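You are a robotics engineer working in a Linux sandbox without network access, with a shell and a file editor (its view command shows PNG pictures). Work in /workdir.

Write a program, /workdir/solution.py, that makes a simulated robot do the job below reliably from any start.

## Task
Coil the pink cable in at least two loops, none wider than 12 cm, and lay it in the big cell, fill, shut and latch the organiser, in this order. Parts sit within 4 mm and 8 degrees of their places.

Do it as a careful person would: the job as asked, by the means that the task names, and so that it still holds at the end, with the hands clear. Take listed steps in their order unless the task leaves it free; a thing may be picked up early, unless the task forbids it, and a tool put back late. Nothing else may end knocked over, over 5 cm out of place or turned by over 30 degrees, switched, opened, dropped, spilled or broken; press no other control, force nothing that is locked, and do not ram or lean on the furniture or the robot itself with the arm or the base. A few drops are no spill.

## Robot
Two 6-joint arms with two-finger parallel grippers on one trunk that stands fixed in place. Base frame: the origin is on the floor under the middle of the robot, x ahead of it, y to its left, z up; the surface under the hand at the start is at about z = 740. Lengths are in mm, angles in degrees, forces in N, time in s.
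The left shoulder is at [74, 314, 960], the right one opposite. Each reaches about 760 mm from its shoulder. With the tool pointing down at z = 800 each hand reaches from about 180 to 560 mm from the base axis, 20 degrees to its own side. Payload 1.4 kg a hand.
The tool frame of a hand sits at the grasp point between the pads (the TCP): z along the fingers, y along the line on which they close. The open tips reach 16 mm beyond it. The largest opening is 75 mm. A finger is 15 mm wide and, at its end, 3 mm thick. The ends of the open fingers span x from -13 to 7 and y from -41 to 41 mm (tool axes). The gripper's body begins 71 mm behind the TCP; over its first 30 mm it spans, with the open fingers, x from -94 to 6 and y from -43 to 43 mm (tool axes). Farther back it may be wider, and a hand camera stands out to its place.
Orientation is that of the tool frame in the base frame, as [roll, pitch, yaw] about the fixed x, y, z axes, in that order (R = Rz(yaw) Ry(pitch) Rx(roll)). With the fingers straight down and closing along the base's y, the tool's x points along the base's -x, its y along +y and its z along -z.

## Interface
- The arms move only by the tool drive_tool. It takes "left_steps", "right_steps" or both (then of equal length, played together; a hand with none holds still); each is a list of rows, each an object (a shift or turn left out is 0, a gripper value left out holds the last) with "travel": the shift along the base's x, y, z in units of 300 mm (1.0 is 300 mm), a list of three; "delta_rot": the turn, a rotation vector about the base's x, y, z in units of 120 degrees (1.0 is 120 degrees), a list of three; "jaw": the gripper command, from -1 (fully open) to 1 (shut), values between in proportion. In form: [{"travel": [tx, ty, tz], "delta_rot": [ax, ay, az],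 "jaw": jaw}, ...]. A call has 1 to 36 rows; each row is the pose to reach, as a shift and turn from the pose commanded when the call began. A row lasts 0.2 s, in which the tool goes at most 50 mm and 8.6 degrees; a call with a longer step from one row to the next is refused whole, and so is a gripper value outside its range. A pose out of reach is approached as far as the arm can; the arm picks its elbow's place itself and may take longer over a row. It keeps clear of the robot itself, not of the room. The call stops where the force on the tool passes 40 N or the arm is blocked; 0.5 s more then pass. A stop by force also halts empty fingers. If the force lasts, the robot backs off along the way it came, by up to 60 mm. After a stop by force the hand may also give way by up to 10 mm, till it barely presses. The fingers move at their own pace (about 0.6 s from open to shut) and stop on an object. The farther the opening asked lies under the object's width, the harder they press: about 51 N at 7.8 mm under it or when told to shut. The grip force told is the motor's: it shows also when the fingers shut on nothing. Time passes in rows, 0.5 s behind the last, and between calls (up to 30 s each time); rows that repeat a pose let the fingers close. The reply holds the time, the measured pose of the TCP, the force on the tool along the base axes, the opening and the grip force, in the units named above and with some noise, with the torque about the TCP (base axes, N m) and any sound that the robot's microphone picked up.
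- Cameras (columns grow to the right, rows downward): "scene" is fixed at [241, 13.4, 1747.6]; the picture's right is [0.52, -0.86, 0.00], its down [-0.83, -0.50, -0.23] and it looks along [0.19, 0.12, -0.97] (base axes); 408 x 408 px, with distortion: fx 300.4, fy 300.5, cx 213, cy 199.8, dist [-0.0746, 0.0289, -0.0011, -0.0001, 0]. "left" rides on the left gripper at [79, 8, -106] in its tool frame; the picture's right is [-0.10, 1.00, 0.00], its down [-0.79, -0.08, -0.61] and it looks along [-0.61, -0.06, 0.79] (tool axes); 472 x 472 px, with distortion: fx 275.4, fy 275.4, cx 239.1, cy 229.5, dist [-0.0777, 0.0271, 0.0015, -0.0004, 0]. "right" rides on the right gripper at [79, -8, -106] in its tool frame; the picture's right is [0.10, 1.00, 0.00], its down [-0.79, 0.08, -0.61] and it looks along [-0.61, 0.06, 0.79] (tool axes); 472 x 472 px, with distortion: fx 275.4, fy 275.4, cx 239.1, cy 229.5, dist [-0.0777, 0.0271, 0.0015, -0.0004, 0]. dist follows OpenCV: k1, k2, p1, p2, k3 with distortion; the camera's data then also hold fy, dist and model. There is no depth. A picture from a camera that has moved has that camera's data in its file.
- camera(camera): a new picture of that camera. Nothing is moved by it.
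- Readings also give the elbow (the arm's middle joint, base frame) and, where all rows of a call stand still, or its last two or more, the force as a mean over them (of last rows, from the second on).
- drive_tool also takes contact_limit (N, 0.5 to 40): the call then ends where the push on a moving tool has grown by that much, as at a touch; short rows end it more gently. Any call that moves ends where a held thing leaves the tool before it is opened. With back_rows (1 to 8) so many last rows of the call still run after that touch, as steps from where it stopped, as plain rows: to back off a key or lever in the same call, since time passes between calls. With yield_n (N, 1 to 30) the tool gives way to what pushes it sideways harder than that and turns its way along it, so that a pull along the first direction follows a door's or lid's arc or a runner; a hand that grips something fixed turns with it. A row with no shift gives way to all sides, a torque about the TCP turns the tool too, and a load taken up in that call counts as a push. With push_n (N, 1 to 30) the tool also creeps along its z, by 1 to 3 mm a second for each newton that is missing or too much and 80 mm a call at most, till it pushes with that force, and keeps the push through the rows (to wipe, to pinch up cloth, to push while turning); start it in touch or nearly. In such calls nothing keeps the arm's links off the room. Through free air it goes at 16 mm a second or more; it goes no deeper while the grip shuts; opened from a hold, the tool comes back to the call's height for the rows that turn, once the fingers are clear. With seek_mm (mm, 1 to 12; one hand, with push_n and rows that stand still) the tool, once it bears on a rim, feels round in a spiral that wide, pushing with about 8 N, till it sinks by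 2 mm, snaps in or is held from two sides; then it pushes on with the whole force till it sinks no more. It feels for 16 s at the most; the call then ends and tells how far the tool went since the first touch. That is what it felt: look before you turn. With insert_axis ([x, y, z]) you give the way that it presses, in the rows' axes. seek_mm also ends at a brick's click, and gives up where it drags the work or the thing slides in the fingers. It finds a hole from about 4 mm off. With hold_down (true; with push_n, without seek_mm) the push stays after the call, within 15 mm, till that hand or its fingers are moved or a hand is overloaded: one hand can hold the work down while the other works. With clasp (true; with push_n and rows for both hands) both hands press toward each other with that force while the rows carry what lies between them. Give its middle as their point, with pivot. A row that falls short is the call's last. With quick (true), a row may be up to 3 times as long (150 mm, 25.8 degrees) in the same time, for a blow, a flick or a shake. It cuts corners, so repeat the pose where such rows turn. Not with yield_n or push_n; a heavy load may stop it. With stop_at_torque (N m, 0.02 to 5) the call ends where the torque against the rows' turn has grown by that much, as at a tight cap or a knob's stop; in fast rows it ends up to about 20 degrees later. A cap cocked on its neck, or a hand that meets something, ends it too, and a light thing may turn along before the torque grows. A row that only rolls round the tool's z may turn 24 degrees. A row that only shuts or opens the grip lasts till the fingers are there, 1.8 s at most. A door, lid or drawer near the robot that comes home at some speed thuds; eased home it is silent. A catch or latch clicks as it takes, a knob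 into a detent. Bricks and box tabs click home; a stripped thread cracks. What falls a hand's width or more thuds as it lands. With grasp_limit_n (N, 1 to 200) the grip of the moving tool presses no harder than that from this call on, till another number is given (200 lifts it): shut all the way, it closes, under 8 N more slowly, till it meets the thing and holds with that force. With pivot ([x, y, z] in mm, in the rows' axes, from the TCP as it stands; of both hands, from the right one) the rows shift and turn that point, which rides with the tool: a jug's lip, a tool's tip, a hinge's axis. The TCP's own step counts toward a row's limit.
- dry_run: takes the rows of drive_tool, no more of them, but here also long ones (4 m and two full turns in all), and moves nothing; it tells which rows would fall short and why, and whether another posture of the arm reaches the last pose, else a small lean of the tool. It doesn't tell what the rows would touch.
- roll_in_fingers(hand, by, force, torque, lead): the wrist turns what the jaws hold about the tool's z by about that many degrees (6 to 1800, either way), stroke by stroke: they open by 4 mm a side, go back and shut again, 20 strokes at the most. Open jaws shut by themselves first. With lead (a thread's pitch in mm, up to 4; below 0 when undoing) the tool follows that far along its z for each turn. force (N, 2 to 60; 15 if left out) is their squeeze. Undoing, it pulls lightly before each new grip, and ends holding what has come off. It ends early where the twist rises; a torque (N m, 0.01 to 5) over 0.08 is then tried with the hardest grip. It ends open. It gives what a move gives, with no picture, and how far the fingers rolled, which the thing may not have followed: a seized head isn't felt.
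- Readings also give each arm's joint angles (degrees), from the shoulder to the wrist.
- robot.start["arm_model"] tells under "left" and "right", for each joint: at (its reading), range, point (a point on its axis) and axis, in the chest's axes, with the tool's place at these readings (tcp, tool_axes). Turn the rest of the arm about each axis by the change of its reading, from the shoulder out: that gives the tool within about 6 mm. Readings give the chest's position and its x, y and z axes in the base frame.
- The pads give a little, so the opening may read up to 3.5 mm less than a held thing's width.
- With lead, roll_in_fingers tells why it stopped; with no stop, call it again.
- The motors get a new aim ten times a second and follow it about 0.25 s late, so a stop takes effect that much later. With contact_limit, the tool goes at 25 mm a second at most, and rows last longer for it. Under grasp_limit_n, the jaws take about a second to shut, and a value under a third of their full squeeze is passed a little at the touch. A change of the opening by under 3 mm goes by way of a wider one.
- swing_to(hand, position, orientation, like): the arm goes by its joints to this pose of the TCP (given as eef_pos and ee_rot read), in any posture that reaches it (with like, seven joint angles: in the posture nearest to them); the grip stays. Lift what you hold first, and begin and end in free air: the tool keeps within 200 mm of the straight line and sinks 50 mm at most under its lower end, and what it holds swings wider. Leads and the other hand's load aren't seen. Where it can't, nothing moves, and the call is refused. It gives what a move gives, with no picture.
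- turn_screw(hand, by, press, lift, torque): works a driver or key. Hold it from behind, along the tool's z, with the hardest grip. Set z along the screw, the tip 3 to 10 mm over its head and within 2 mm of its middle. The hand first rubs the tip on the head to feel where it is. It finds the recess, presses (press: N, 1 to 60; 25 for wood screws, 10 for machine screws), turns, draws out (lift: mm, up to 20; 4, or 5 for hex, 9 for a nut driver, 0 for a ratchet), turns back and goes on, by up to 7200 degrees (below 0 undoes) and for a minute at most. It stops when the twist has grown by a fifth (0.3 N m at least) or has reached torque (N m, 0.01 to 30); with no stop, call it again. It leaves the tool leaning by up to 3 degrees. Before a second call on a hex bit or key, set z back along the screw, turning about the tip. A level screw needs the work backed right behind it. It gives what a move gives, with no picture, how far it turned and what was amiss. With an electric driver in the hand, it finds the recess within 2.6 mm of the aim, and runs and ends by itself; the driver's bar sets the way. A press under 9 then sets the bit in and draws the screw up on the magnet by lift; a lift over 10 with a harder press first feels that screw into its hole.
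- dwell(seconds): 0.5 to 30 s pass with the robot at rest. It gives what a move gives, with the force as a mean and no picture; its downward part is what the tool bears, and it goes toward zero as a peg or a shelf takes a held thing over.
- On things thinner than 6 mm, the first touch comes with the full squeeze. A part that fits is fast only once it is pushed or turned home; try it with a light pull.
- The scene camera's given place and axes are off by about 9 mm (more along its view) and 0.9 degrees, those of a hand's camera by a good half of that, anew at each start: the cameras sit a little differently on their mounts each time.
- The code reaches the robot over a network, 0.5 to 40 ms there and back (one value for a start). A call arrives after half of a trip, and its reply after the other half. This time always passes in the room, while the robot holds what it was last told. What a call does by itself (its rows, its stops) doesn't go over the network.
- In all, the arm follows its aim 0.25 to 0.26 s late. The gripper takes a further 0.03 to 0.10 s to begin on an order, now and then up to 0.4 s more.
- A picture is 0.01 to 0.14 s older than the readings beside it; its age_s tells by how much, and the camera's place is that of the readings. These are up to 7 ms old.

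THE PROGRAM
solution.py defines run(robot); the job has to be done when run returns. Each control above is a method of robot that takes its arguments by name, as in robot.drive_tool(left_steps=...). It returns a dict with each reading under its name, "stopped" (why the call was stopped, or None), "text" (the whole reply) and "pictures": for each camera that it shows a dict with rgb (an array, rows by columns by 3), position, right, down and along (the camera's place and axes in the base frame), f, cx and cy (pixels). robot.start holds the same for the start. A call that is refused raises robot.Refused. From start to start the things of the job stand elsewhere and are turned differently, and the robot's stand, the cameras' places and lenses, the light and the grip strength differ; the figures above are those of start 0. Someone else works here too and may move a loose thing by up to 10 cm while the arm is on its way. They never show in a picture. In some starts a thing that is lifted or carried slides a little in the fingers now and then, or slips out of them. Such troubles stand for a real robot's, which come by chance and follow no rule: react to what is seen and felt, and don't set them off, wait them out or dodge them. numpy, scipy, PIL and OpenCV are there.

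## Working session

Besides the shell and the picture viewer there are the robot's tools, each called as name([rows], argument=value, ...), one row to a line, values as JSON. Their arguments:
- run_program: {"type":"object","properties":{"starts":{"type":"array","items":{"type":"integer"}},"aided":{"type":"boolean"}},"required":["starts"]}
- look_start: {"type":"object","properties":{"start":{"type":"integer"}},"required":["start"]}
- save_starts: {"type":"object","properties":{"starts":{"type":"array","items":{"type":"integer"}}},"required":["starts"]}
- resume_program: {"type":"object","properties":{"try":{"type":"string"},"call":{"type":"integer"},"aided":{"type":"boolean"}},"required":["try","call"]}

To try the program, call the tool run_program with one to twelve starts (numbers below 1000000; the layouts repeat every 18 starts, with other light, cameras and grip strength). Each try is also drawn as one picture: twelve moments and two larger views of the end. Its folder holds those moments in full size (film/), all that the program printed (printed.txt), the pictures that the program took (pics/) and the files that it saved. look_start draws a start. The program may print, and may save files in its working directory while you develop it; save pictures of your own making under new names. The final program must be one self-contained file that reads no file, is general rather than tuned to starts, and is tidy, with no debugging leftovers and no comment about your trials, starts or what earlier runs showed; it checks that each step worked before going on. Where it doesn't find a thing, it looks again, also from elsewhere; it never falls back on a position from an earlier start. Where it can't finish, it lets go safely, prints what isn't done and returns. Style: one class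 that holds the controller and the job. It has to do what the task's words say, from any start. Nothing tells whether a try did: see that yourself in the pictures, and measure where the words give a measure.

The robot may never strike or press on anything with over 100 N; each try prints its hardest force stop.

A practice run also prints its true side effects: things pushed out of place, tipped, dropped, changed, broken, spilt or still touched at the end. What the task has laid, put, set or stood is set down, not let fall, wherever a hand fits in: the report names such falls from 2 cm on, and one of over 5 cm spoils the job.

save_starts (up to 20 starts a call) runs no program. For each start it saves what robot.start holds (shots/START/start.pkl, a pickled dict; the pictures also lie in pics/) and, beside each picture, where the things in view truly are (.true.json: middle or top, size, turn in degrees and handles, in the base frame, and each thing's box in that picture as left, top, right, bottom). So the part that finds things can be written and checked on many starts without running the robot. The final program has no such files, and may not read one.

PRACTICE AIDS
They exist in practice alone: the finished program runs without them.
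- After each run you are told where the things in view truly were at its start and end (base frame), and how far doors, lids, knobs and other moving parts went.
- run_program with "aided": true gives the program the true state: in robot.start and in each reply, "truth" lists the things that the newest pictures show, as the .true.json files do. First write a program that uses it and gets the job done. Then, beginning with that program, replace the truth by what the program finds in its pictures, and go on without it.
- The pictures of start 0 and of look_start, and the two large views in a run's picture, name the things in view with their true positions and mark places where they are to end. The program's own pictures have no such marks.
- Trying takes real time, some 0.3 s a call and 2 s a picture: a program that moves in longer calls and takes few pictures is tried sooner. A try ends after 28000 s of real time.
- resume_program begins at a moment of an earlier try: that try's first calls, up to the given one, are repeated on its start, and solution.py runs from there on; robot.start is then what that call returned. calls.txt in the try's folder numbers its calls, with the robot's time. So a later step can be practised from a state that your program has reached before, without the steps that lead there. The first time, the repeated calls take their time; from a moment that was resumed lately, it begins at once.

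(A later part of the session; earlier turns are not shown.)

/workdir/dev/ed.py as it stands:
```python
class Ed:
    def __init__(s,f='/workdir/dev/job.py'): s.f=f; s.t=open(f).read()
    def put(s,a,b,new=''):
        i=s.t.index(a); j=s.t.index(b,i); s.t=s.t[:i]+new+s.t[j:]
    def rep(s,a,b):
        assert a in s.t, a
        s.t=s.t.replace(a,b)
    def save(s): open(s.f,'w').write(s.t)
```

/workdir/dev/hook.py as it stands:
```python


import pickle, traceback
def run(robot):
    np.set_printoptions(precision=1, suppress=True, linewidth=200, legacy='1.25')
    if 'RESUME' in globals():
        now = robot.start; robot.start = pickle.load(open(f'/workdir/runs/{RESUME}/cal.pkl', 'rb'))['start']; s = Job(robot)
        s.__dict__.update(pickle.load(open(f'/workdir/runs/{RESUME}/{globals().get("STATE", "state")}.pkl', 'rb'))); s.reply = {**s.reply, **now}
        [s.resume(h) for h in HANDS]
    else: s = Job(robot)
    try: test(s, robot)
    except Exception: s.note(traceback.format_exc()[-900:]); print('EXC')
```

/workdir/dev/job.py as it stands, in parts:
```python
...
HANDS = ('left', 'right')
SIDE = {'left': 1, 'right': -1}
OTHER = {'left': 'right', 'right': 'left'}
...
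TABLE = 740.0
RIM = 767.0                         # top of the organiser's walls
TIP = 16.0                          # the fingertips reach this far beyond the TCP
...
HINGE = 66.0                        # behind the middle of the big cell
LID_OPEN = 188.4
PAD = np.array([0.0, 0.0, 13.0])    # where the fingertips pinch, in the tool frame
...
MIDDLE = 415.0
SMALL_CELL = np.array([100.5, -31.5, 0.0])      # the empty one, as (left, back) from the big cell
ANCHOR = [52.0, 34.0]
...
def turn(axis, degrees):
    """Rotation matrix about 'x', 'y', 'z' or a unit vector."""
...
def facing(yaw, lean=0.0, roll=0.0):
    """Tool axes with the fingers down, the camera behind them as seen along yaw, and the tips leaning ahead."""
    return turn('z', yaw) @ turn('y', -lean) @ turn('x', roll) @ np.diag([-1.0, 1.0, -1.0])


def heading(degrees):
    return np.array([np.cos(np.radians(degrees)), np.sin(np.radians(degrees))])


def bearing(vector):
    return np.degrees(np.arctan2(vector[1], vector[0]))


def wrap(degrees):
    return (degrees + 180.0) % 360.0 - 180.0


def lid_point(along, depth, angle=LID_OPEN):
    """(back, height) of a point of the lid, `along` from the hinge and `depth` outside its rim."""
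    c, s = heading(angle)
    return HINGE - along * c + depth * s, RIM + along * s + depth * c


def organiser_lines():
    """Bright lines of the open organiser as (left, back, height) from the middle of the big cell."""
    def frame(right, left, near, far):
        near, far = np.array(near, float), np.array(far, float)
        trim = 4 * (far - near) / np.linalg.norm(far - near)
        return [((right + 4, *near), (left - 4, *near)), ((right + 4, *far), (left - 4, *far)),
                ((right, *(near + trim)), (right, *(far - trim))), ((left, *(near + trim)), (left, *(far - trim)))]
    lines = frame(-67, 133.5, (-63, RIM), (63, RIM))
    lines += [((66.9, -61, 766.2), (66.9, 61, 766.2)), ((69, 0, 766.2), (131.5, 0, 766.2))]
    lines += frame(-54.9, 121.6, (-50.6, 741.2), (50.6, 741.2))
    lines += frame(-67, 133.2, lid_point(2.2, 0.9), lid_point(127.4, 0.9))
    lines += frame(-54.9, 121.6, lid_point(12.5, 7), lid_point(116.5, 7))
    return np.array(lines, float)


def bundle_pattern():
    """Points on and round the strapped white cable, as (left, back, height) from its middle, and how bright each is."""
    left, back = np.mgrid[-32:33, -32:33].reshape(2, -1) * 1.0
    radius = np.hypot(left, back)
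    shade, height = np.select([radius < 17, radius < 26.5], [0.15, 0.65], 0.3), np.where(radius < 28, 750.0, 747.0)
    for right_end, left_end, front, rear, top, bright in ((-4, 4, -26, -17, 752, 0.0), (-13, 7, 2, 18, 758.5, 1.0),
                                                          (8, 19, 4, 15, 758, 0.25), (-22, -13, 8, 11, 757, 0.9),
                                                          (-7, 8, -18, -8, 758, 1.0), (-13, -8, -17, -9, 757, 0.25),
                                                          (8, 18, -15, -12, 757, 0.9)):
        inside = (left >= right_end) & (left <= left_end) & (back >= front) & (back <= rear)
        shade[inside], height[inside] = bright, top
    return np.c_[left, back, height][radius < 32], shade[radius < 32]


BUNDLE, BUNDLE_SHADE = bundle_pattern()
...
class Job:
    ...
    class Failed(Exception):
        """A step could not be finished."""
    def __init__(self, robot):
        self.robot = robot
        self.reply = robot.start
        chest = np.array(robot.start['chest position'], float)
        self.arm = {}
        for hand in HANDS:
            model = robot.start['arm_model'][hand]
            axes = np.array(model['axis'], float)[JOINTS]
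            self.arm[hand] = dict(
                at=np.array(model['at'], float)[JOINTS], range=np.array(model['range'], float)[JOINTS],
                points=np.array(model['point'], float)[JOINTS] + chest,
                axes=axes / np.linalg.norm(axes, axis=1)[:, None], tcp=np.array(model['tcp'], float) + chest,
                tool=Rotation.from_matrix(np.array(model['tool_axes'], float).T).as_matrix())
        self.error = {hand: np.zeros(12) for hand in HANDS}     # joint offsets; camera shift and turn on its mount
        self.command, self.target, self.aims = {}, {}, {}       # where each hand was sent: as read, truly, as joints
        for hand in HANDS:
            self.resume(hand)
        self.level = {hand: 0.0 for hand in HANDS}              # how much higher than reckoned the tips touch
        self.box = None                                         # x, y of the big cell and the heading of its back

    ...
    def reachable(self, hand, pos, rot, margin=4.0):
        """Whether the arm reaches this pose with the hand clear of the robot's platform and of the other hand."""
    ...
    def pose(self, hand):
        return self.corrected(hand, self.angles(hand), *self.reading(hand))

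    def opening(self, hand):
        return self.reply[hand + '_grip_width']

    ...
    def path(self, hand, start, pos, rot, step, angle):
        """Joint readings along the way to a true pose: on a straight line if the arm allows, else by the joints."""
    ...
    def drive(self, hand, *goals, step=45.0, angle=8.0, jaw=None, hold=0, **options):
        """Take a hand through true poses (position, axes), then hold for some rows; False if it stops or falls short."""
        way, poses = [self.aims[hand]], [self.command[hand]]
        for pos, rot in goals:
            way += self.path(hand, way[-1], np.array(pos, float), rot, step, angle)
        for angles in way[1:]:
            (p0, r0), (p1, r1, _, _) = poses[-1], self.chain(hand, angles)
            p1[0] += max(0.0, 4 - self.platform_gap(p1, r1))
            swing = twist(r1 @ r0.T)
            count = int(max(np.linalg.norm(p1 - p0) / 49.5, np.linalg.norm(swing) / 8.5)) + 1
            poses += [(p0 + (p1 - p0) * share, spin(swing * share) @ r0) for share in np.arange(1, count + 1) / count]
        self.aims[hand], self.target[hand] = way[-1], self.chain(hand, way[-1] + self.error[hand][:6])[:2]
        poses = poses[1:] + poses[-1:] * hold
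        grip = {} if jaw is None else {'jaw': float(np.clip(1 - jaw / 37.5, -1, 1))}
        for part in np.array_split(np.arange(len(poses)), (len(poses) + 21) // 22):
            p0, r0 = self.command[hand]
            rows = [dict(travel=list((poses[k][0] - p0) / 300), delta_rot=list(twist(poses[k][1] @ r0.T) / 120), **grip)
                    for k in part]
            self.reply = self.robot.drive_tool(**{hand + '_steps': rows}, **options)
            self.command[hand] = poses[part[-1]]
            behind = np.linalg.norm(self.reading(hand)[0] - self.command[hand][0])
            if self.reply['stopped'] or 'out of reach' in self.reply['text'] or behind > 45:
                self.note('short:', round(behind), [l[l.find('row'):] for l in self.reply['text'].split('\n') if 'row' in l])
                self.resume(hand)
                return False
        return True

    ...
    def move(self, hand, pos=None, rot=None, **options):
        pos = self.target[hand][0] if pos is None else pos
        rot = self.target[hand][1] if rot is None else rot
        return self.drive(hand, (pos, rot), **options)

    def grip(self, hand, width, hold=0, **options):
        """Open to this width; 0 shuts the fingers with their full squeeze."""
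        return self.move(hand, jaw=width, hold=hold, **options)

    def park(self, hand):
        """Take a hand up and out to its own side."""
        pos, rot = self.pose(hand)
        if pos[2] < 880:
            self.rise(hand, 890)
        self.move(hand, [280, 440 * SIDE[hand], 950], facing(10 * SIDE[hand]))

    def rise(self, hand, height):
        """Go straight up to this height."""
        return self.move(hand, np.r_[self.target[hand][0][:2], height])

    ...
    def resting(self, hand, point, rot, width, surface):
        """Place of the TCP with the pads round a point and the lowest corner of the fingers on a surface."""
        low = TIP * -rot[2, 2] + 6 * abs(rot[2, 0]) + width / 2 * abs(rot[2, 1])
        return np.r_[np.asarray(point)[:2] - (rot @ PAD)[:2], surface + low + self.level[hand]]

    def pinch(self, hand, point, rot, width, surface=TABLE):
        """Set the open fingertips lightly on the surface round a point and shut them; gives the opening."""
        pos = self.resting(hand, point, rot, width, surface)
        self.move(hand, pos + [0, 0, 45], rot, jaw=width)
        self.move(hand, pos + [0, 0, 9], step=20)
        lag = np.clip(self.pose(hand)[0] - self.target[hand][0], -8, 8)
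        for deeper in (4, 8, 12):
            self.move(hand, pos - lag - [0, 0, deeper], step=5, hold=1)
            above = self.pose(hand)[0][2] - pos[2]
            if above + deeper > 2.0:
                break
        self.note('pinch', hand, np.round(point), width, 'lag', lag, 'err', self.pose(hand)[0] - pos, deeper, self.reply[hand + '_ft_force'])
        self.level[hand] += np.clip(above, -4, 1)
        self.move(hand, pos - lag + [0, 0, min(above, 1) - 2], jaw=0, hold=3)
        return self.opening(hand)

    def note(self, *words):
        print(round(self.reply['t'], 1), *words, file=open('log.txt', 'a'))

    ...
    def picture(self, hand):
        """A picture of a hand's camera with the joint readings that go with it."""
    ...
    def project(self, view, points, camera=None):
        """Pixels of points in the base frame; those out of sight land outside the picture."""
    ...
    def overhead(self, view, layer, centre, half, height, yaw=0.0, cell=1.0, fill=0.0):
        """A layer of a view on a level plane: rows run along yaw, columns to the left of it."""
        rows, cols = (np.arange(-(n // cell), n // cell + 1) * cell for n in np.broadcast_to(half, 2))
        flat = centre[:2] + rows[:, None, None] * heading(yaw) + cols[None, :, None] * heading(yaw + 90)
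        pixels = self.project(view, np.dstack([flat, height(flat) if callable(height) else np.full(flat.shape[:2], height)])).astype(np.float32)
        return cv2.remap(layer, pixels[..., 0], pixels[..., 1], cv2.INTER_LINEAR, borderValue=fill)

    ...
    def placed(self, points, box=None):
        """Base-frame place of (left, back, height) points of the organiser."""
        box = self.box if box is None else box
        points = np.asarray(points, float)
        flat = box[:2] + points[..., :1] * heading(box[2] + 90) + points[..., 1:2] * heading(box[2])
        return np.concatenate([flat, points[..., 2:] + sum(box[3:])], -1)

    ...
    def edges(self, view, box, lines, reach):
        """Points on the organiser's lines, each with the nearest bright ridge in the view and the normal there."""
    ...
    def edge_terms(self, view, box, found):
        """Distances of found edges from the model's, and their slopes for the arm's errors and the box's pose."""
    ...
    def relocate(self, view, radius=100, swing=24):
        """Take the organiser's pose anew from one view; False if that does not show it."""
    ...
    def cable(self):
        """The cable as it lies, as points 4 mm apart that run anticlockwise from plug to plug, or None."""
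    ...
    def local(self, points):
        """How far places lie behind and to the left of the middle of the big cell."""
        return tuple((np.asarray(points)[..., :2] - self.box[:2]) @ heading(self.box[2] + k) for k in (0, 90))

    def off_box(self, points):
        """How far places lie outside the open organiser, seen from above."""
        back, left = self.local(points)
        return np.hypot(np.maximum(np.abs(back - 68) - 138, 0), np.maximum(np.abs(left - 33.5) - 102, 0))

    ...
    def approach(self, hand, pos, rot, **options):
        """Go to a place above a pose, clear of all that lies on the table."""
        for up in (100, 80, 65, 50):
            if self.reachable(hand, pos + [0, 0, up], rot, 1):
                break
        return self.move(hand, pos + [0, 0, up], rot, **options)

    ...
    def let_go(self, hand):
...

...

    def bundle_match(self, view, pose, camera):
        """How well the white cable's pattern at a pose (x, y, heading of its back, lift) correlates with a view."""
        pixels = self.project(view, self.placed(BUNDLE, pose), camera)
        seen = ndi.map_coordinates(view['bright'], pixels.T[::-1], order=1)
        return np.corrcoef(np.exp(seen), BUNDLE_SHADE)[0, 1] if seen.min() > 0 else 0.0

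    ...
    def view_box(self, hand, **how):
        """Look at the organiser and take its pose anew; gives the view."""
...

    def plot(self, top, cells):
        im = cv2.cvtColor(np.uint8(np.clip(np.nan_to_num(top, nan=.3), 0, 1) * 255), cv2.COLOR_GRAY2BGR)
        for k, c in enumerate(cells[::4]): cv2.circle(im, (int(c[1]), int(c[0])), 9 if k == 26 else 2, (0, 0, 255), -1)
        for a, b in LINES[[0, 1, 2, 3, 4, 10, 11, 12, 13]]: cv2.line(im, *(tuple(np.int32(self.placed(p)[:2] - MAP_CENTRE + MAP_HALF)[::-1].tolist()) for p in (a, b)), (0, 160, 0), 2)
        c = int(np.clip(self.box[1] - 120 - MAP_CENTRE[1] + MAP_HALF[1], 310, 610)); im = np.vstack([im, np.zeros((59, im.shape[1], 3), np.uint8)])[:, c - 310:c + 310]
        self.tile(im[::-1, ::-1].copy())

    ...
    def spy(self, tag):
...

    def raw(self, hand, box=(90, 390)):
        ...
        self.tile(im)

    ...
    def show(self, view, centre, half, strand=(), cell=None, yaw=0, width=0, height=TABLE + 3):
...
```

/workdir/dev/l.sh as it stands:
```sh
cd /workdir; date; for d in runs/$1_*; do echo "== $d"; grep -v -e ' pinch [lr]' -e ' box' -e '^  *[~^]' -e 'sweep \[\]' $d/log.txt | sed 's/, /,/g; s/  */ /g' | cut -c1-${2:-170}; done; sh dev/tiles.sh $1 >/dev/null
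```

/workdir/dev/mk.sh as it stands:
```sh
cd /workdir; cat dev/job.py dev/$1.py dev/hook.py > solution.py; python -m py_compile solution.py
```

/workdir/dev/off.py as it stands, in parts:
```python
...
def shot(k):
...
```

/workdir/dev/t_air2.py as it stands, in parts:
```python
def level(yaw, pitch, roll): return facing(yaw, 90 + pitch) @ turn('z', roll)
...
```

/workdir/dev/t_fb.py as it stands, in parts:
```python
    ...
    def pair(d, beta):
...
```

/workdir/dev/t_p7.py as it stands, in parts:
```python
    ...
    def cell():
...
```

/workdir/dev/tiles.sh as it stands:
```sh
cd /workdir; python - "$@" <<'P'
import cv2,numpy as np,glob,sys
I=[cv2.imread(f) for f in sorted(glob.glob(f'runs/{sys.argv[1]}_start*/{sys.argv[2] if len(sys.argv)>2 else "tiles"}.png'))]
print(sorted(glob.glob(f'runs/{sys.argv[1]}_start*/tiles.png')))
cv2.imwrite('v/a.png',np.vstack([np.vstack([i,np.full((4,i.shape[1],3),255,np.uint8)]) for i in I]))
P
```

View /workdir/v/a.png

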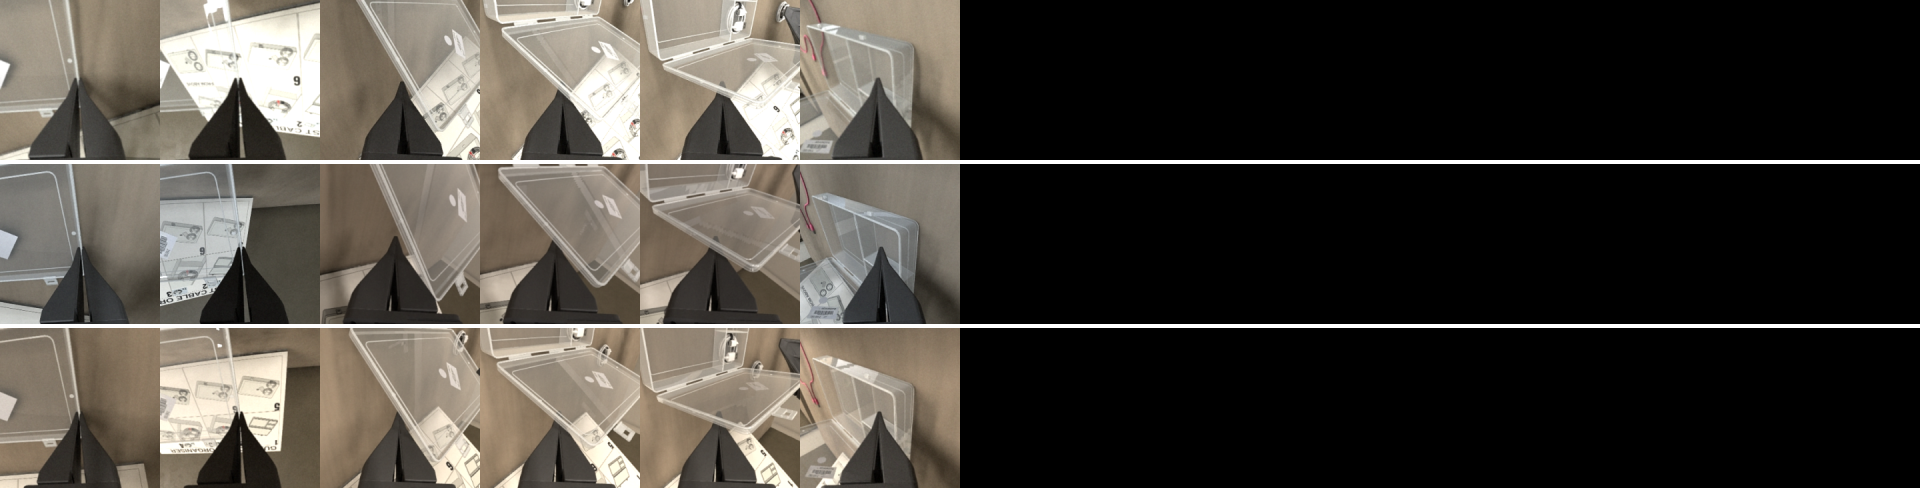

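```bash
cd /workdir
cat > dev/t_l4.py <<'E'

RESUME='055_start13'
def sounds(s): return [l for l in s.reply['text'].split('\n') if any(w in l for w in ('click', 'thud', 'sound', 'hear'))]

def test(s, robot):
    for hand, left in (('left', 89), ('right', -23)):
        s.park(OTHER[hand]); v = s.view_box(hand); s.show(v, s.placed([33, 0, 0])[:2], 125, height=770)
        w = 66; back = np.r_[heading(s.box[2]), 0]
        rot = turn(np.r_[heading(s.box[2] + 90), 0], -16) @ facing(s.box[2] - 90 * SIDE[hand])
        near = -rot[:, 1] * np.sign(rot[:, 1] @ back)
        def at(b, z): return s.placed([left, b, z]) - TIP * rot[:, 2] - near * w / 2
        s.move(hand, at(-73, 830), rot, jaw=w); s.move(hand, at(-73, 786), step=15)
        lag = s.pose(hand)[0] - s.target[hand][0]; s.raw(hand)
        for z in (765, 758, 750):
            s.move(hand, at(-72, z) - lag, step=5, hold=1); s.note(z, s.pose(hand)[0] - at(-72, z), s.reply[hand + '_ft_force'], sounds(s)); s.spy('')
        s.raw(hand)
        for width in (60, 54, 48, 42):
            s.grip(hand, width, hold=1); s.note(s.opening(hand), s.reply[hand + '_grip_force'], s.reply[hand + '_ft_force'], sounds(s)); s.spy('')
        s.raw(hand)
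        s.move(hand, s.target[hand][0] + [0, 0, 12], step=6); s.grip(hand, w); s.rise(hand, 850); s.spy('end')
    v = s.view_box('right'); s.show(v, s.placed([33, 0, 0])[:2], 125, height=770)
E
sh dev/mk.sh t_l4
```

```text
(no output)
```

resume_program(try="055_start13", call=70, aided=true)

```text
start 13: the program ran to its end; ended at 131 s after 55 calls; force stops 0; side effects: none; picture: runs/056_start13/film.png
truly, at the start (base frame, mm): pink cable middle [277.0, -136.0, 742.0]; big cell top [363.0, 90.0, 742.0], turned -100.0 degrees; guest cable organiser middle [366.0, 123.0, 753.0], turned -100.0 degrees; strapped white cable middle [410.0, 183.0, 752.0], turned -100.0 degrees; strapped white cable middle [439.0, 411.0, 750.0], turned 117.0 degrees; small pink plug middle [364.0, -117.0, 743.0], turned -127.0 degrees; wide pink plug middle [401.0, -70.0, 744.0], turned -127.0 degrees; organiser lid middle [497.0, 101.0, 751.0], turned to 188.4 degrees (shut 0.0, open 200.0)
truly, at the end (base frame, mm): pink cable middle [277.0, -137.0, 742.0]; big cell top [384.0, 103.0, 742.0], turned -96.0 degrees; guest cable organiser middle [385.0, 136.0, 753.0], turned -96.0 degrees; strapped white cable middle [423.0, 201.0, 752.0], turned -93.0 degrees; strapped white cable middle [439.0, 411.0, 750.0], turned 117.0 degrees; right organiser latch middle [316.0, 87.0, 764.0], turned to 0.0 degrees (shut 0.0, open 110.0); organiser lid middle [387.0, 136.0, 773.0], turned to -0.0 degrees (shut 0.0, open 200.0); left organiser latch middle [327.0, 198.0, 764.0], turned to 0.0 degrees (shut 0.0, open 110.0); leaflet middle [719.0, 193.0, 873.0], turned -75.0 degrees
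truly, parts that move: organiser lid turns from 0 (shut) to 200 (open) degrees: 188.4 at the start, -0 to 188.4 on the way, -0 at the end; right organiser latch turns from 0 (shut) to 110 (open) degrees: 88 at the start, 0 to 88 on the way, 0 at the end; left organiser latch turns from 0 (shut) to 110 (open) degrees: 88 at the start, -0 to 88 on the way, 0 at the end
```

```bash
cd /workdir && sh dev/l.sh 056 130
```

```text
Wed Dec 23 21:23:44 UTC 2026
== runs/056_start13
91.0 relocate 30 217 [-10.6 14.7 2.2]
96.8 765 [ 0.8 0.3 -0.9] [-0.4,-0.5,1.4] ['heard: click']
96.8 spy (355,138,-98) 16.0 -0.0
98.0 758 [-0.2 1. -0.7] [0.4,-1.2,0.3] []
98.0 spy (355,137,-98) 16.0 -0.0
99.2 750 [ 6.6 -1.4 4.8] [-1.6,0.0,4.8] []
99.2 spy (363,135,-98) 15.5 -0.0
100.4 60.4 1.1 [-0.3,-0.2,3.6] ['heard: click']
100.4 spy (365,135,-98) -0.0 -0.0
101.6 54.0 2.3 [-1.1,1.4,5.2] []
101.6 spy (370,135,-97) -0.0 -0.0
102.8 49.0 5.9 [-2.6,0.7,5.0] []
102.8 spy (374,135,-97) -0.0 -0.0
104.0 42.6 3.0 [-1.1,0.0,6.2] []
104.0 spy (378,134,-98) 0.0 -0.0
106.9 spy end (373,137,-96) 0.0 -0.0
114.2 relocate 30 252 [18.5 0.9 1.3]
119.4 765 [-0.8 -0.3 1.2] [-0.6,-3.0,1.0] []
119.4 spy (373,137,-96) 0.0 -0.0 34.9
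120.5 758 [-0.7 -0.4 0.8] [0.5,0.1,0.3] ['heard: click']
120.5 spy (373,137,-96) 0.0 -0.0 16.0
121.7 750 [ 0. -0.8 7.8] [-1.7,-1.0,2.9] []
121.7 spy (373,137,-96) 0.0 -0.0 16.0
123.0 60.0 0.3 [-0.7,-0.2,4.1] ['heard: click']
123.0 spy (374,137,-96) 0.0 -0.0 0.0
124.2 54.7 3.7 [-1.0,-0.1,3.6] []
124.2 spy (378,137,-96) 0.0 -0.0 0.0
125.3 48.3 3.0 [-0.1,0.2,4.4] []
125.3 spy (382,136,-96) 0.0 -0.0 0.0
126.5 42.9 3.5 [0.0,0.5,4.6] []
126.5 spy (385,136,-96) 0.0 -0.0 0.0
129.4 spy end (385,136,-96) 0.0 -0.0 0.0
131.2 relocate 31 207 [14.7 -1.6 0.1]
```

View /workdir/v/a.png

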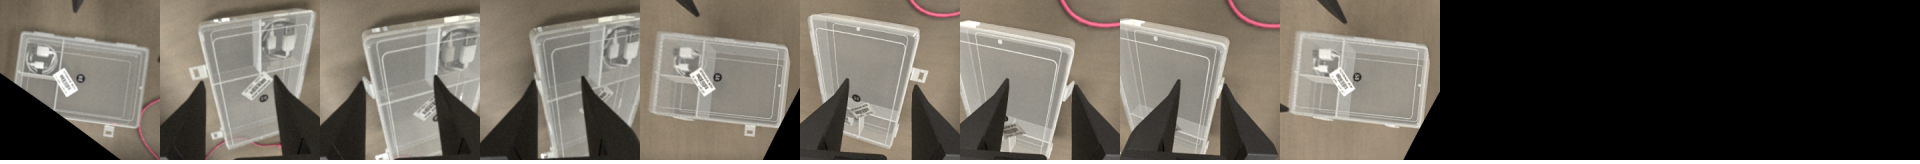

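```bash
cd /workdir
python - <<'E'
import sys; sys.path.insert(0,'dev')
from ed import Ed
e=Ed()
e.put("def organiser_lines():","def bundle_pattern",'''def frame(right, left, near, far):
    """The four sides of a rectangle that runs from right to left, and between two (back, height) points."""
    near, far = np.array(near, float), np.array(far, float)
    trim = 4 * (far - near) / np.linalg.norm(far - near)
    return [((right + 4, *near), (left - 4, *near)), ((right + 4, *far), (left - 4, *far)),
            ((right, *(near + trim)), (right, *(far - trim))), ((left, *(near + trim)), (left, *(far - trim)))]


def lid_lines(angle):
    """Bright lines of the lid: its rim, and the ridge on its top."""
    return np.array(frame(-67, 133.2, lid_point(2.2, 0.9, angle), lid_point(127.4, 0.9, angle))
                    + frame(-54.9, 121.6, lid_point(12.5, 7, angle), lid_point(116.5, 7, angle)))


def organiser_lines():
    """Bright lines of the open organiser as (left, back, height) from the middle of the big cell."""
    lines = frame(-67, 133.5, (-63, RIM), (63, RIM))
    lines += [((66.9, -61, 766.2), (66.9, 61, 766.2)), ((69, 0, 766.2), (131.5, 0, 766.2))]
    lines += frame(-54.9, 121.6, (-50.6, 741.2), (50.6, 741.2))
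    return np.vstack([lines, lid_lines(LID_OPEN)])


''')
e.rep("SMALL_CELL = ","WHITE_PLUG = np.array([-3.0, 10.0, 752.0])      # where the white cable is gripped, from its middle\nLATCHES = {'left': 89.0, 'right': -23.0}        # how far left of the big cell each hand's latch sits\nSMALL_CELL = ")
e.rep("            self.command[hand] = poses[part[-1]]\n","            self.command[hand] = poses[part[-1]]\n            self.clicks += 'click' in self.reply['text']\n")
e.rep("        self.box = None   ","        self.clicks = 0                                         # how many moves were heard to make a click\n        self.box = None   ")
e.put("    def bundle_match(","    def plot(self",'''    def bundle_match(self, view, pose, camera, part):
        """How well the white cable's pattern at a pose (x, y, heading of its back, lift) correlates with a view."""
        pixels = self.project(view, self.placed(BUNDLE[part], pose), camera)
        seen = ndi.map_coordinates(view['bright'], pixels.T[::-1], order=1)
        return np.corrcoef(np.exp(seen), BUNDLE_SHADE[part])[0, 1] if seen.min() > 0 else 0.0

    def fit_bundle(self, view, pose, steps=(3, 3, 8, 0), part=slice(None)):
        """Score and pose of the best match of the white cable near a pose."""
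        camera, pose = self.camera(view), np.array(pose, float)
        best = self.bundle_match(view, pose, camera, part)
        for scale in (1, 1, 1, 0.5, 0.5, 0.5, 0.25, 0.25, 0.12, 0.12, 0.06):
            for step, sign in product(np.diag(steps)[np.nonzero(steps)], (scale, -scale)):
                score = self.bundle_match(view, pose + sign * step, camera, part)
                if score > best:
                    best, pose = score, pose + sign * step
        return best, pose

    def spot_bundle(self, view, centre, half):
        """Score and pose of the loose white cable in a view, searched this far round a place."""
        centre = np.asarray(centre, float)[:2]
        top = self.overhead(view, np.exp(view['bright']), centre, half + 30, 755.0, cell=2.0)
        places = centre + 2.0 * np.stack(np.mgrid[:len(top) - 30, :len(top) - 30], -1) - 2 * (half // 2)
        back, left = self.local(places)
        weight = np.where(self.off_box(places) > 0, 1, 0.8) * (ndi.minimum_filter(top, 25)[15:-15, 15:-15] > 0)
        weight[np.hypot(back + SMALL_CELL[1], left - SMALL_CELL[0]) < 25] = 0       # the cable that is packed already
        pattern = np.full((65, 65), 0.3, np.float32)
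        pattern[tuple(np.int32(BUNDLE[:, 1::-1] + 32).T)] = BUNDLE_SHADE
        best = (0.0, np.r_[centre, 0, 0])
        for yaw in range(0, 360, 12):
            turned = ndi.rotate(ndi.gaussian_filter(pattern, 1.0), yaw, reshape=False, order=1, cval=0.3)[2:-2:2, 2:-2:2]
            score = cv2.matchTemplate(top, turned, cv2.TM_CCOEFF_NORMED) * weight
            if score.max() > best[0]:
                best = score.max(), np.r_[places.reshape(-1, 2)[score.argmax()], yaw, 0]
        score, pose = self.fit_bundle(view, best[1])
        return score - 0.1 * (self.off_box(pose) == 0 and self.local(pose)[0] > HINGE), pose

    def find_bundle(self, last):
        """Pose of the loose white cable from a close view, looking first where it was last; or None."""
        places = [self.box[:2] + place for place in ([50, 270], [160, 230], [0, 350], [150, 360], [0, 150], [100, 0])]
        for place in last + places:
            view = self.look('left', place[:2], yaw=0.6 * self.radial('left', place), lean=5, height=930)
            score, pose = self.spot_bundle(view, place, 230) if view else (0, None)
            for aside in (0, 40) if score > 0.4 else ():
                radial = self.radial('left', pose)
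                view = self.look('left', pose[:2] + 20 * heading(radial), yaw=radial + aside, height=845)
                score, found = self.spot_bundle(view, pose, 110) if view else (0, None)
                self.note('bundle', round(score, 2), found)
                if score > 0.5:
                    return found
        return None

    def bundle_grip(self, pose, flip, lean, roll=0.0):
        """Pose of the left hand on the wide plug of the white cable."""
        rot, point = facing(pose[2] - 90 + flip, lean, roll), self.placed(WHITE_PLUG, pose)
        return self.resting('left', point, rot, 14, point[2]), rot

    def can_grip(self, pose, *stance):
        pos, rot = self.bundle_grip(pose, *stance)
        return all(self.reachable('left', pos + [0, 0, up], rot) for up in (-5, 60))

    def bundle_place(self):
        return np.r_[self.placed(SMALL_CELL)[:2], self.box[2], 2.0]

    def bundle_plan(self, pose):
        """A stance to pick the white cable up in, and where it goes: into its cell, or first to a handier place."""
        stances = [(flip, lean) for lean in (8, 0, 18, -10, 28) for flip in (0, 180)]
        for stance in stances:
            if self.can_grip(pose, *stance) and self.can_grip(self.bundle_place(), *stance):
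                return (*stance, 0), self.bundle_place()
        spot = np.array([330.0, self.placed([215, 0, 0])[1]])
        for roll, stance, aside in product((0, 10, -10, 20, -20, 30, -30), stances, (0, 30, -30, 60, -60, 85, -85)):
            handy = np.r_[spot, self.radial('left', spot) + 90 + aside, 0]
            if self.can_grip(pose, *stance, roll) and self.can_grip(handy, *stance) and self.can_grip(handy, 0, 8):
                return (*stance, roll), handy
        raise self.Failed('the white cable is out of reach')

    def held_bundle(self, view, flip, lean):
        """Pose of the white cable in the fingers, from the part of it that they leave in sight."""
        pos, rot = self.pose('left')
        pose = np.r_[0, 0, bearing(rot[:2, 1]) + flip, 0]
        pose += np.insert(pos - self.bundle_grip(pose, flip, lean)[0], 2, 0)
        part = self.project(view, self.placed(BUNDLE, pose))[:, 1] < self.project(view, pos + rot @ [9, 0, TIP])[1]
        score, seen = self.fit_bundle(view, pose, (2, 2, 0, 0), part)
        along = np.clip((seen - pose)[:2] @ heading(pose[2] + 90), -7, 7) * (score > 0.45)
        self.note('held', round(score, 2), seen - pose, along)
        return pose + np.r_[along * heading(pose[2] + 90), 0, 0]

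    def carry_bundle(self, pose, stance, goal):
        """Pick the white cable up and set it down, over the organiser by sight; False if it is missed or lost."""
        flip, lean, _ = stance
        pos, rot = self.bundle_grip(pose, *stance)
        width = 24 if self.off_box(pose) == 0 else 30
        self.approach('left', pos, rot, jaw=width)
        held = 11 < self.pinch('left', self.placed(WHITE_PLUG, pose), rot, width, WHITE_PLUG[2] + pose[3], learn=False) < 17
        self.note('white', np.round(stance), self.opening('left'), np.round(goal))
        if held:
            self.rise('left', 835)
            pos, rot = self.bundle_grip(goal, flip, lean)
            self.move('left', pos + [0, 0, 65], rot, step=35)
            self.move('left', pos + [0, 0, 36], step=15, hold=1)
            for look in range(3 * (self.off_box(goal) == 0)):
                view = self.picture('left')
                self.relocate(view, 24, 6)
                miss = (self.bundle_place() - self.held_bundle(view, flip, lean))[:3]
                self.note('miss', miss[:2], round(wrap(miss[2]), 1))
                self.move('left', self.target['left'][0] + [*miss[:2], -2], turn('z', wrap(miss[2])) @ self.target['left'][1], step=8, hold=1)
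                if np.linalg.norm(miss[:2]) < 1.5:
                    break
            held = self.opening('left') > 11
            if held:
                self.move('left', self.target['left'][0] - [0, 0, self.pose('left')[0][2] - pos[2] + 3], step=5, hold=1)
                self.note('down', self.pose('left')[0] - pos)
        self.grip('left', 23, hold=1)
        self.move('left', self.target['left'][0] + [0, 0, 70], step=20)
        return held

    def packed_bundle(self):
        """Pose of the white cable in its cell, with whether it sits right; None if it is not there."""
        view = self.view_box('left', SMALL_CELL, 855)
        score, pose = self.fit_bundle(view, self.spot_bundle(view, self.bundle_place(), 30)[1], (1, 1, 3, 3))
        miss = self.bundle_place() - pose
        self.note('packed', round(score, 2), miss[:2], round(wrap(miss[2]), 1), round(miss[3], 1)); self.show(view, self.placed(SMALL_CELL)[:2], 60, height=760)
        if score < 0.5:
            return None, False
        return pose, np.linalg.norm(miss[:2]) < 4 and abs(wrap(miss[2])) < 5.5

    def fill(self):
        """Set the loose white cable in the empty small cell, the same way round as the other one."""
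        self.park('right')
        pose, last = None, []
        for attempt in range(7):
            pose = self.find_bundle(last) if pose is None else pose
            if pose is None:
                continue
            stance, goal = self.bundle_plan(pose)
            carried, last, pose = self.carry_bundle(pose, stance, goal), [pose], None
            if carried:
                last = [goal]
            if self.off_box(goal) == 0:
                pose, right = self.packed_bundle()
                if right:
                    return
        raise self.Failed('the white cable does not sit in its cell')

    # ---------------------------------------------------------------- the lid and the latches

    def view_box(self, hand, point=(33, 0, 0), height=890):
        """Look at a point of the organiser and take the organiser's pose anew; gives the view."""
        for aside, more in ((0, 0), (30, 0), (-30, 40), (0, 80)):
            place = self.placed(point)[:2]
            view = self.look(hand, place, yaw=self.radial(hand, place) + SIDE[hand] * aside, height=height + more)
            if view and self.relocate(view):
                return view
        raise self.Failed('the organiser was not found again')

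    def wall_grip(self, radius, lean, angle=LID_OPEN, box=None):
        """Pose of the left hand as it pinches the lid's left wall, with the lid at this angle."""
        box = self.box if box is None else box
        rot = facing(box[2], lean + LID_OPEN - angle)
        return self.placed([133.3, *lid_point(radius, 1, angle)], box) - rot @ PAD, rot

    def wall_stance(self, angles, boxes):
        """Radius and lean with which the left hand can hold the lid at these angles and places, or None."""
        for lean, radius in product((5, 15, 25, -8), (90, 70, 105)):
            if all(self.reachable('left', *self.wall_grip(radius, lean, angle, box), 6) for angle, box in product(angles, boxes)):
                return radius, lean
        return None

    def take_lid(self, radius, lean):
        """Pinch the left wall of the open lid; False if the fingers do not find it."""
        pos, rot = self.wall_grip(radius, lean)
        self.approach('left', pos, rot, jaw=24)
        if 0.4 < self.pinch('left', pos + rot @ PAD, rot, 24, lid_point(radius, 6)[1], learn=False) < 4:
            return True
        self.note('no wall', self.opening('left'))
        self.let_go('left')
        return False

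    def prop(self, hand, angles, depths, outside):
        """Poses in which the shut fingers, coming from their side, touch the lid's edge on its outside or inside."""
        sideways = np.r_[heading(self.box[2] + 90), 0]
        for roll, lean in sorted(product((50, 40, 60), (0, 12, -12, 24, -24, 36, -36)), key=lambda pair: abs(pair[0] - 50) + abs(pair[1])):
            rot, poses = facing(self.box[2], lean, -SIDE[hand] * roll), []
            for angle, depth in zip(angles, depths):
                normal = np.r_[heading(self.box[2]) * np.sin(np.radians(angle)), np.cos(np.radians(angle))] * (1 if outside else -1)
                edge = self.placed([33.3 + SIDE[hand] * 100, *lid_point(100, 8 * outside, angle)])
                section = np.array([[x, y, 0] for x in (7, -9 - depth) for y in (-5, 5)]) @ rot.T
                section -= np.outer(section @ sideways, rot[:, 2]) / (rot[:, 2] @ sideways)
                poses.append((edge + (depth - TIP) * rot[:, 2] - (section @ normal).min() * normal, rot))
            if all(self.reachable(hand, *pose) for pose in poses):
                return poses
        return None

    def lid_plan(self):
        """How the left hand raises the lid, the right one pushes it over and the left one lowers it."""
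        return (self.wall_stance((LID_OPEN, 160, 132), [self.box]), self.prop('right', (148, 134, 118, 103, 88, 76, 66), [30] * 7, True),
                self.prop('left', (62, 48, 35, 24, 15), (30, 30, 26, 18, 10), False))

    def latch_pose(self, hand, back, height):
        """Pose with the near fingertip at a point before a latch, and the far one over the lid."""
        rot = turn(np.r_[heading(self.box[2] + 90), 0], -14.5) @ facing(self.box[2] - 90 * SIDE[hand])
        return self.placed([LATCHES[hand], back, height]) - TIP * rot[:, 2] + SIDE[hand] * 36 * rot[:, 1], rot

    def handy(self, box):
        """Whether the hands could fill, shut and latch the organiser if it stood there."""
        now, self.box = self.box, box
        good = (all(self.reachable(hand, *self.latch_pose(hand, -80, height)) for hand, height in product(HANDS, (750, 790)))
                and self.can_grip(self.bundle_place() - [8, 0, 0, 0], 0, 8) and None not in self.lid_plan())
        self.box = now
        return good

    def make_room(self):
        """Slide the organiser by its lid, if the hands cannot work on it where it stands, and no farther than they need."""
        for attempt in range(3):
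            middle = self.placed([33, 0, 0])[:2]
            for shift, swing in sorted(product(range(-40, 81, 8), range(-30, 31, 5)), key=lambda pair: np.hypot(pair[0], 1.8 * pair[1])):
                goal = np.r_[middle + [shift, 0] - 33 * heading(self.box[2] + swing + 90), self.box[2] + swing]
                if abs(goal[2]) <= abs(self.box[2]) + 5 and self.handy(goal):
                    break
            else:
                raise self.Failed('the organiser stands out of reach')
            self.note('room', shift, swing)
            if shift == swing == 0:
                return
            goal += (goal - self.box) * 0.1
            stance = self.wall_stance([LID_OPEN], [self.box, goal])
            if stance and self.take_lid(*stance):
                self.drive('left', *[self.wall_grip(*stance, 185, box) for box in np.linspace(self.box, goal, 3)], step=10, angle=3)
                self.move('left', *self.wall_grip(*stance, box=goal), hold=1)
                self.let_go('left')
                self.box = goal
            self.view_box('left')
            self.park('left')

    def lid_angle(self, view):
        """The angle at which the lid's lines fit a view best."""
        def support(angle):
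            found = self.edges(view, self.box, lid_lines(angle)[[1, 4, 5, 6, 7]], 2.5)
            return np.sum(np.abs(self.edge_terms(view, self.box, found)[0]) < 1.2)
        angles = [0, 3, 6, 10, 15, 22, *range(72, 110, 3), 182, 185, LID_OPEN]
        self.note('lid', [(angle, support(angle)) for angle in sorted(angles, key=support)[-3:]])
        return max(angles, key=support)

    def swing_lid(self, upright):
        """Raise the lid with the left hand, push it over with the right one, and ease it down with the left."""
        stance, push, catch = self.lid_plan()
        if stance is None or push is None:
            raise self.Failed('the lid is out of reach')
        right = np.r_[heading(self.box[2] - 90), 0]
        if not upright:
            if not self.take_lid(*stance):
                return
            self.drive('left', *[self.wall_grip(*stance, angle) for angle in np.linspace(180, 132, 6)], step=15, angle=5)
        self.move('right', push[0][0] + 80 * right + [0, 0, 60], push[0][1], jaw=0)
        self.drive('right', (push[0][0] + 50 * right, push[0][1]), *push[:2], step=15)
        if not upright:
            self.grip('left', 24, hold=1)
            pos, rot = self.target['left']
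            self.move('left', pos - 25 * rot[:, 2], step=10)
            self.move('left', pos - 50 * rot[:, 2] - 70 * right + [0, 0, 30], jaw=0)
        if catch:
            self.move('left', catch[0][0] - 60 * right, catch[0][1], jaw=0)
            self.move('left', *catch[0], step=20)
        self.drive('right', *push[2:], step=12); self.spy('pushed')
        self.move('right', push[-1][0] + 70 * right + [0, 0, 50])
        if catch:
            self.drive('left', *catch[1:], step=12); self.spy('low')
            self.move('left', catch[-1][0] - 35 * right + [0, 0, 2], step=8); self.spy('out')
        self.park('right')

    def shut(self):
        """Shut the lid."""
        for attempt in range(4):
            self.rise('left', 900)
            view = self.view_box('left', height=930); self.views.append(view)
            angle = self.lid_angle(view)
            if angle < 30:
                return
            if angle > 150:
                self.make_room()
            self.swing_lid(angle < 150)
        raise self.Failed('the lid is not shut')

    def latch(self, hand):
        """Fold a latch down with the near finger, press the lid with the far one, and squeeze till it clicks."""
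        self.park(OTHER[hand])
        for press in (9, 13, 16):
            self.views.append(self.view_box(hand))
            self.move(hand, *self.latch_pose(hand, -73, 830), jaw=72)
            self.move(hand, *self.latch_pose(hand, -73, 787), step=15)
            lag = np.clip(self.pose(hand)[0] - self.target[hand][0], -8, 8)
            self.move(hand, self.latch_pose(hand, -72, 760)[0] - lag, step=5, hold=1)
            clicks = self.clicks; self.spy('down')
            self.move(hand, self.latch_pose(hand, -72, 758 - press)[0] - lag, step=5)
            self.note('pressed', self.pose(hand)[0] - self.latch_pose(hand, -72, 758)[0])
            for width in (64, 57, 50):
                self.grip(hand, width, hold=1)
                if self.clicks > clicks:
                    break
            self.spy(width)
            self.move(hand, self.target[hand][0] + [0, 0, press + 4], step=5)
            self.move(hand, self.target[hand][0] + [0, 0, 60], step=20, jaw=75)
            if self.clicks > clicks:
                return
        raise self.Failed(f'the {hand} latch did not click')

''')
e.rep("def pinch(self, hand, point, rot, width, surface=TABLE):","def pinch(self, hand, point, rot, width, surface=TABLE, learn=True):")
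e.rep("self.level[hand] += np.clip(above, -4, 1)","self.level[hand] += np.clip(above, -4, 1) * learn")
e.save()
E
cat > /tmp/lid.py <<'E'
import sys,time; sys.path.insert(0,'/workdir/dev')
from off import *
s,st,T=shot(0)
L=[(398,95,9),(297,7,-14),(380,10,9),(263,22,-24),(330,-38,0),(256,-7,23),(321,-91,-10),(287,11,-28),(294,-9,1),(239,101,-34),(353,144,23),(417,-27,21),(290,122,35),(360,90,-10),(255,-89,-4),(259,32,-21),(275,-72,4),(304,34,4)]
s.pose=lambda h:(np.array([280,440*SIDE[h],950.]),facing(0)); s.reading=s.pose
class X(Exception): pass
def note(*w): raise X(w)
s.note=note
for k,b in enumerate(L):
    s.box=np.array(b,float); t=time.time()
    try: s.make_room()
    except Exception as e: print(k,b,e,round(time.time()-t,1),[p is not None for p in s.lid_plan()])
E
python /tmp/lid.py
```

```text
0 (398, 95, 9) ('room', 0, 0) 0.1 [True, True, True]
1 (297, 7, -14) ('room', 0, 0) 0.0 [True, True, True]
2 (380, 10, 9) ('room', 0, 0) 0.0 [True, True, True]
3 (263, 22, -24) ('room', 32, 0) 0.0 [True, True, True]
4 (330, -38, 0) ('room', 0, 0) 0.0 [True, True, True]
5 (256, -7, 23) ('room', 64, 0) 0.1 [True, True, False]
6 (321, -91, -10) ('room', 0, 0) 0.0 [True, True, True]
7 (287, 11, -28) ('room', 8, 0) 0.0 [True, True, True]
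8 (294, -9, 1) ('room', 8, 0) 0.0 [True, True, True]
9 (239, 101, -34) ('room', 48, 0) 0.1 [True, True, True]
10 (353, 144, 23) ('room', 0, -5) 0.6 [True, False, True]
11 (417, -27, 21) ('room', 0, 0) 0.1 [True, True, True]
12 (290, 122, 35) ('room', 40, -5) 0.3 [True, True, False]
13 (360, 90, -10) ('room', 0, 0) 0.0 [True, True, True]
14 (255, -89, -4) ('room', 40, 0) 0.0 [True, True, True]
15 (259, 32, -21) ('room', 32, 10) 0.0 [True, True, True]
16 (275, -72, 4) ('room', 24, -5) 0.0 [True, True, True]
17 (304, 34, 4) ('room', 0, 0) 0.0 [True, True, True]
```

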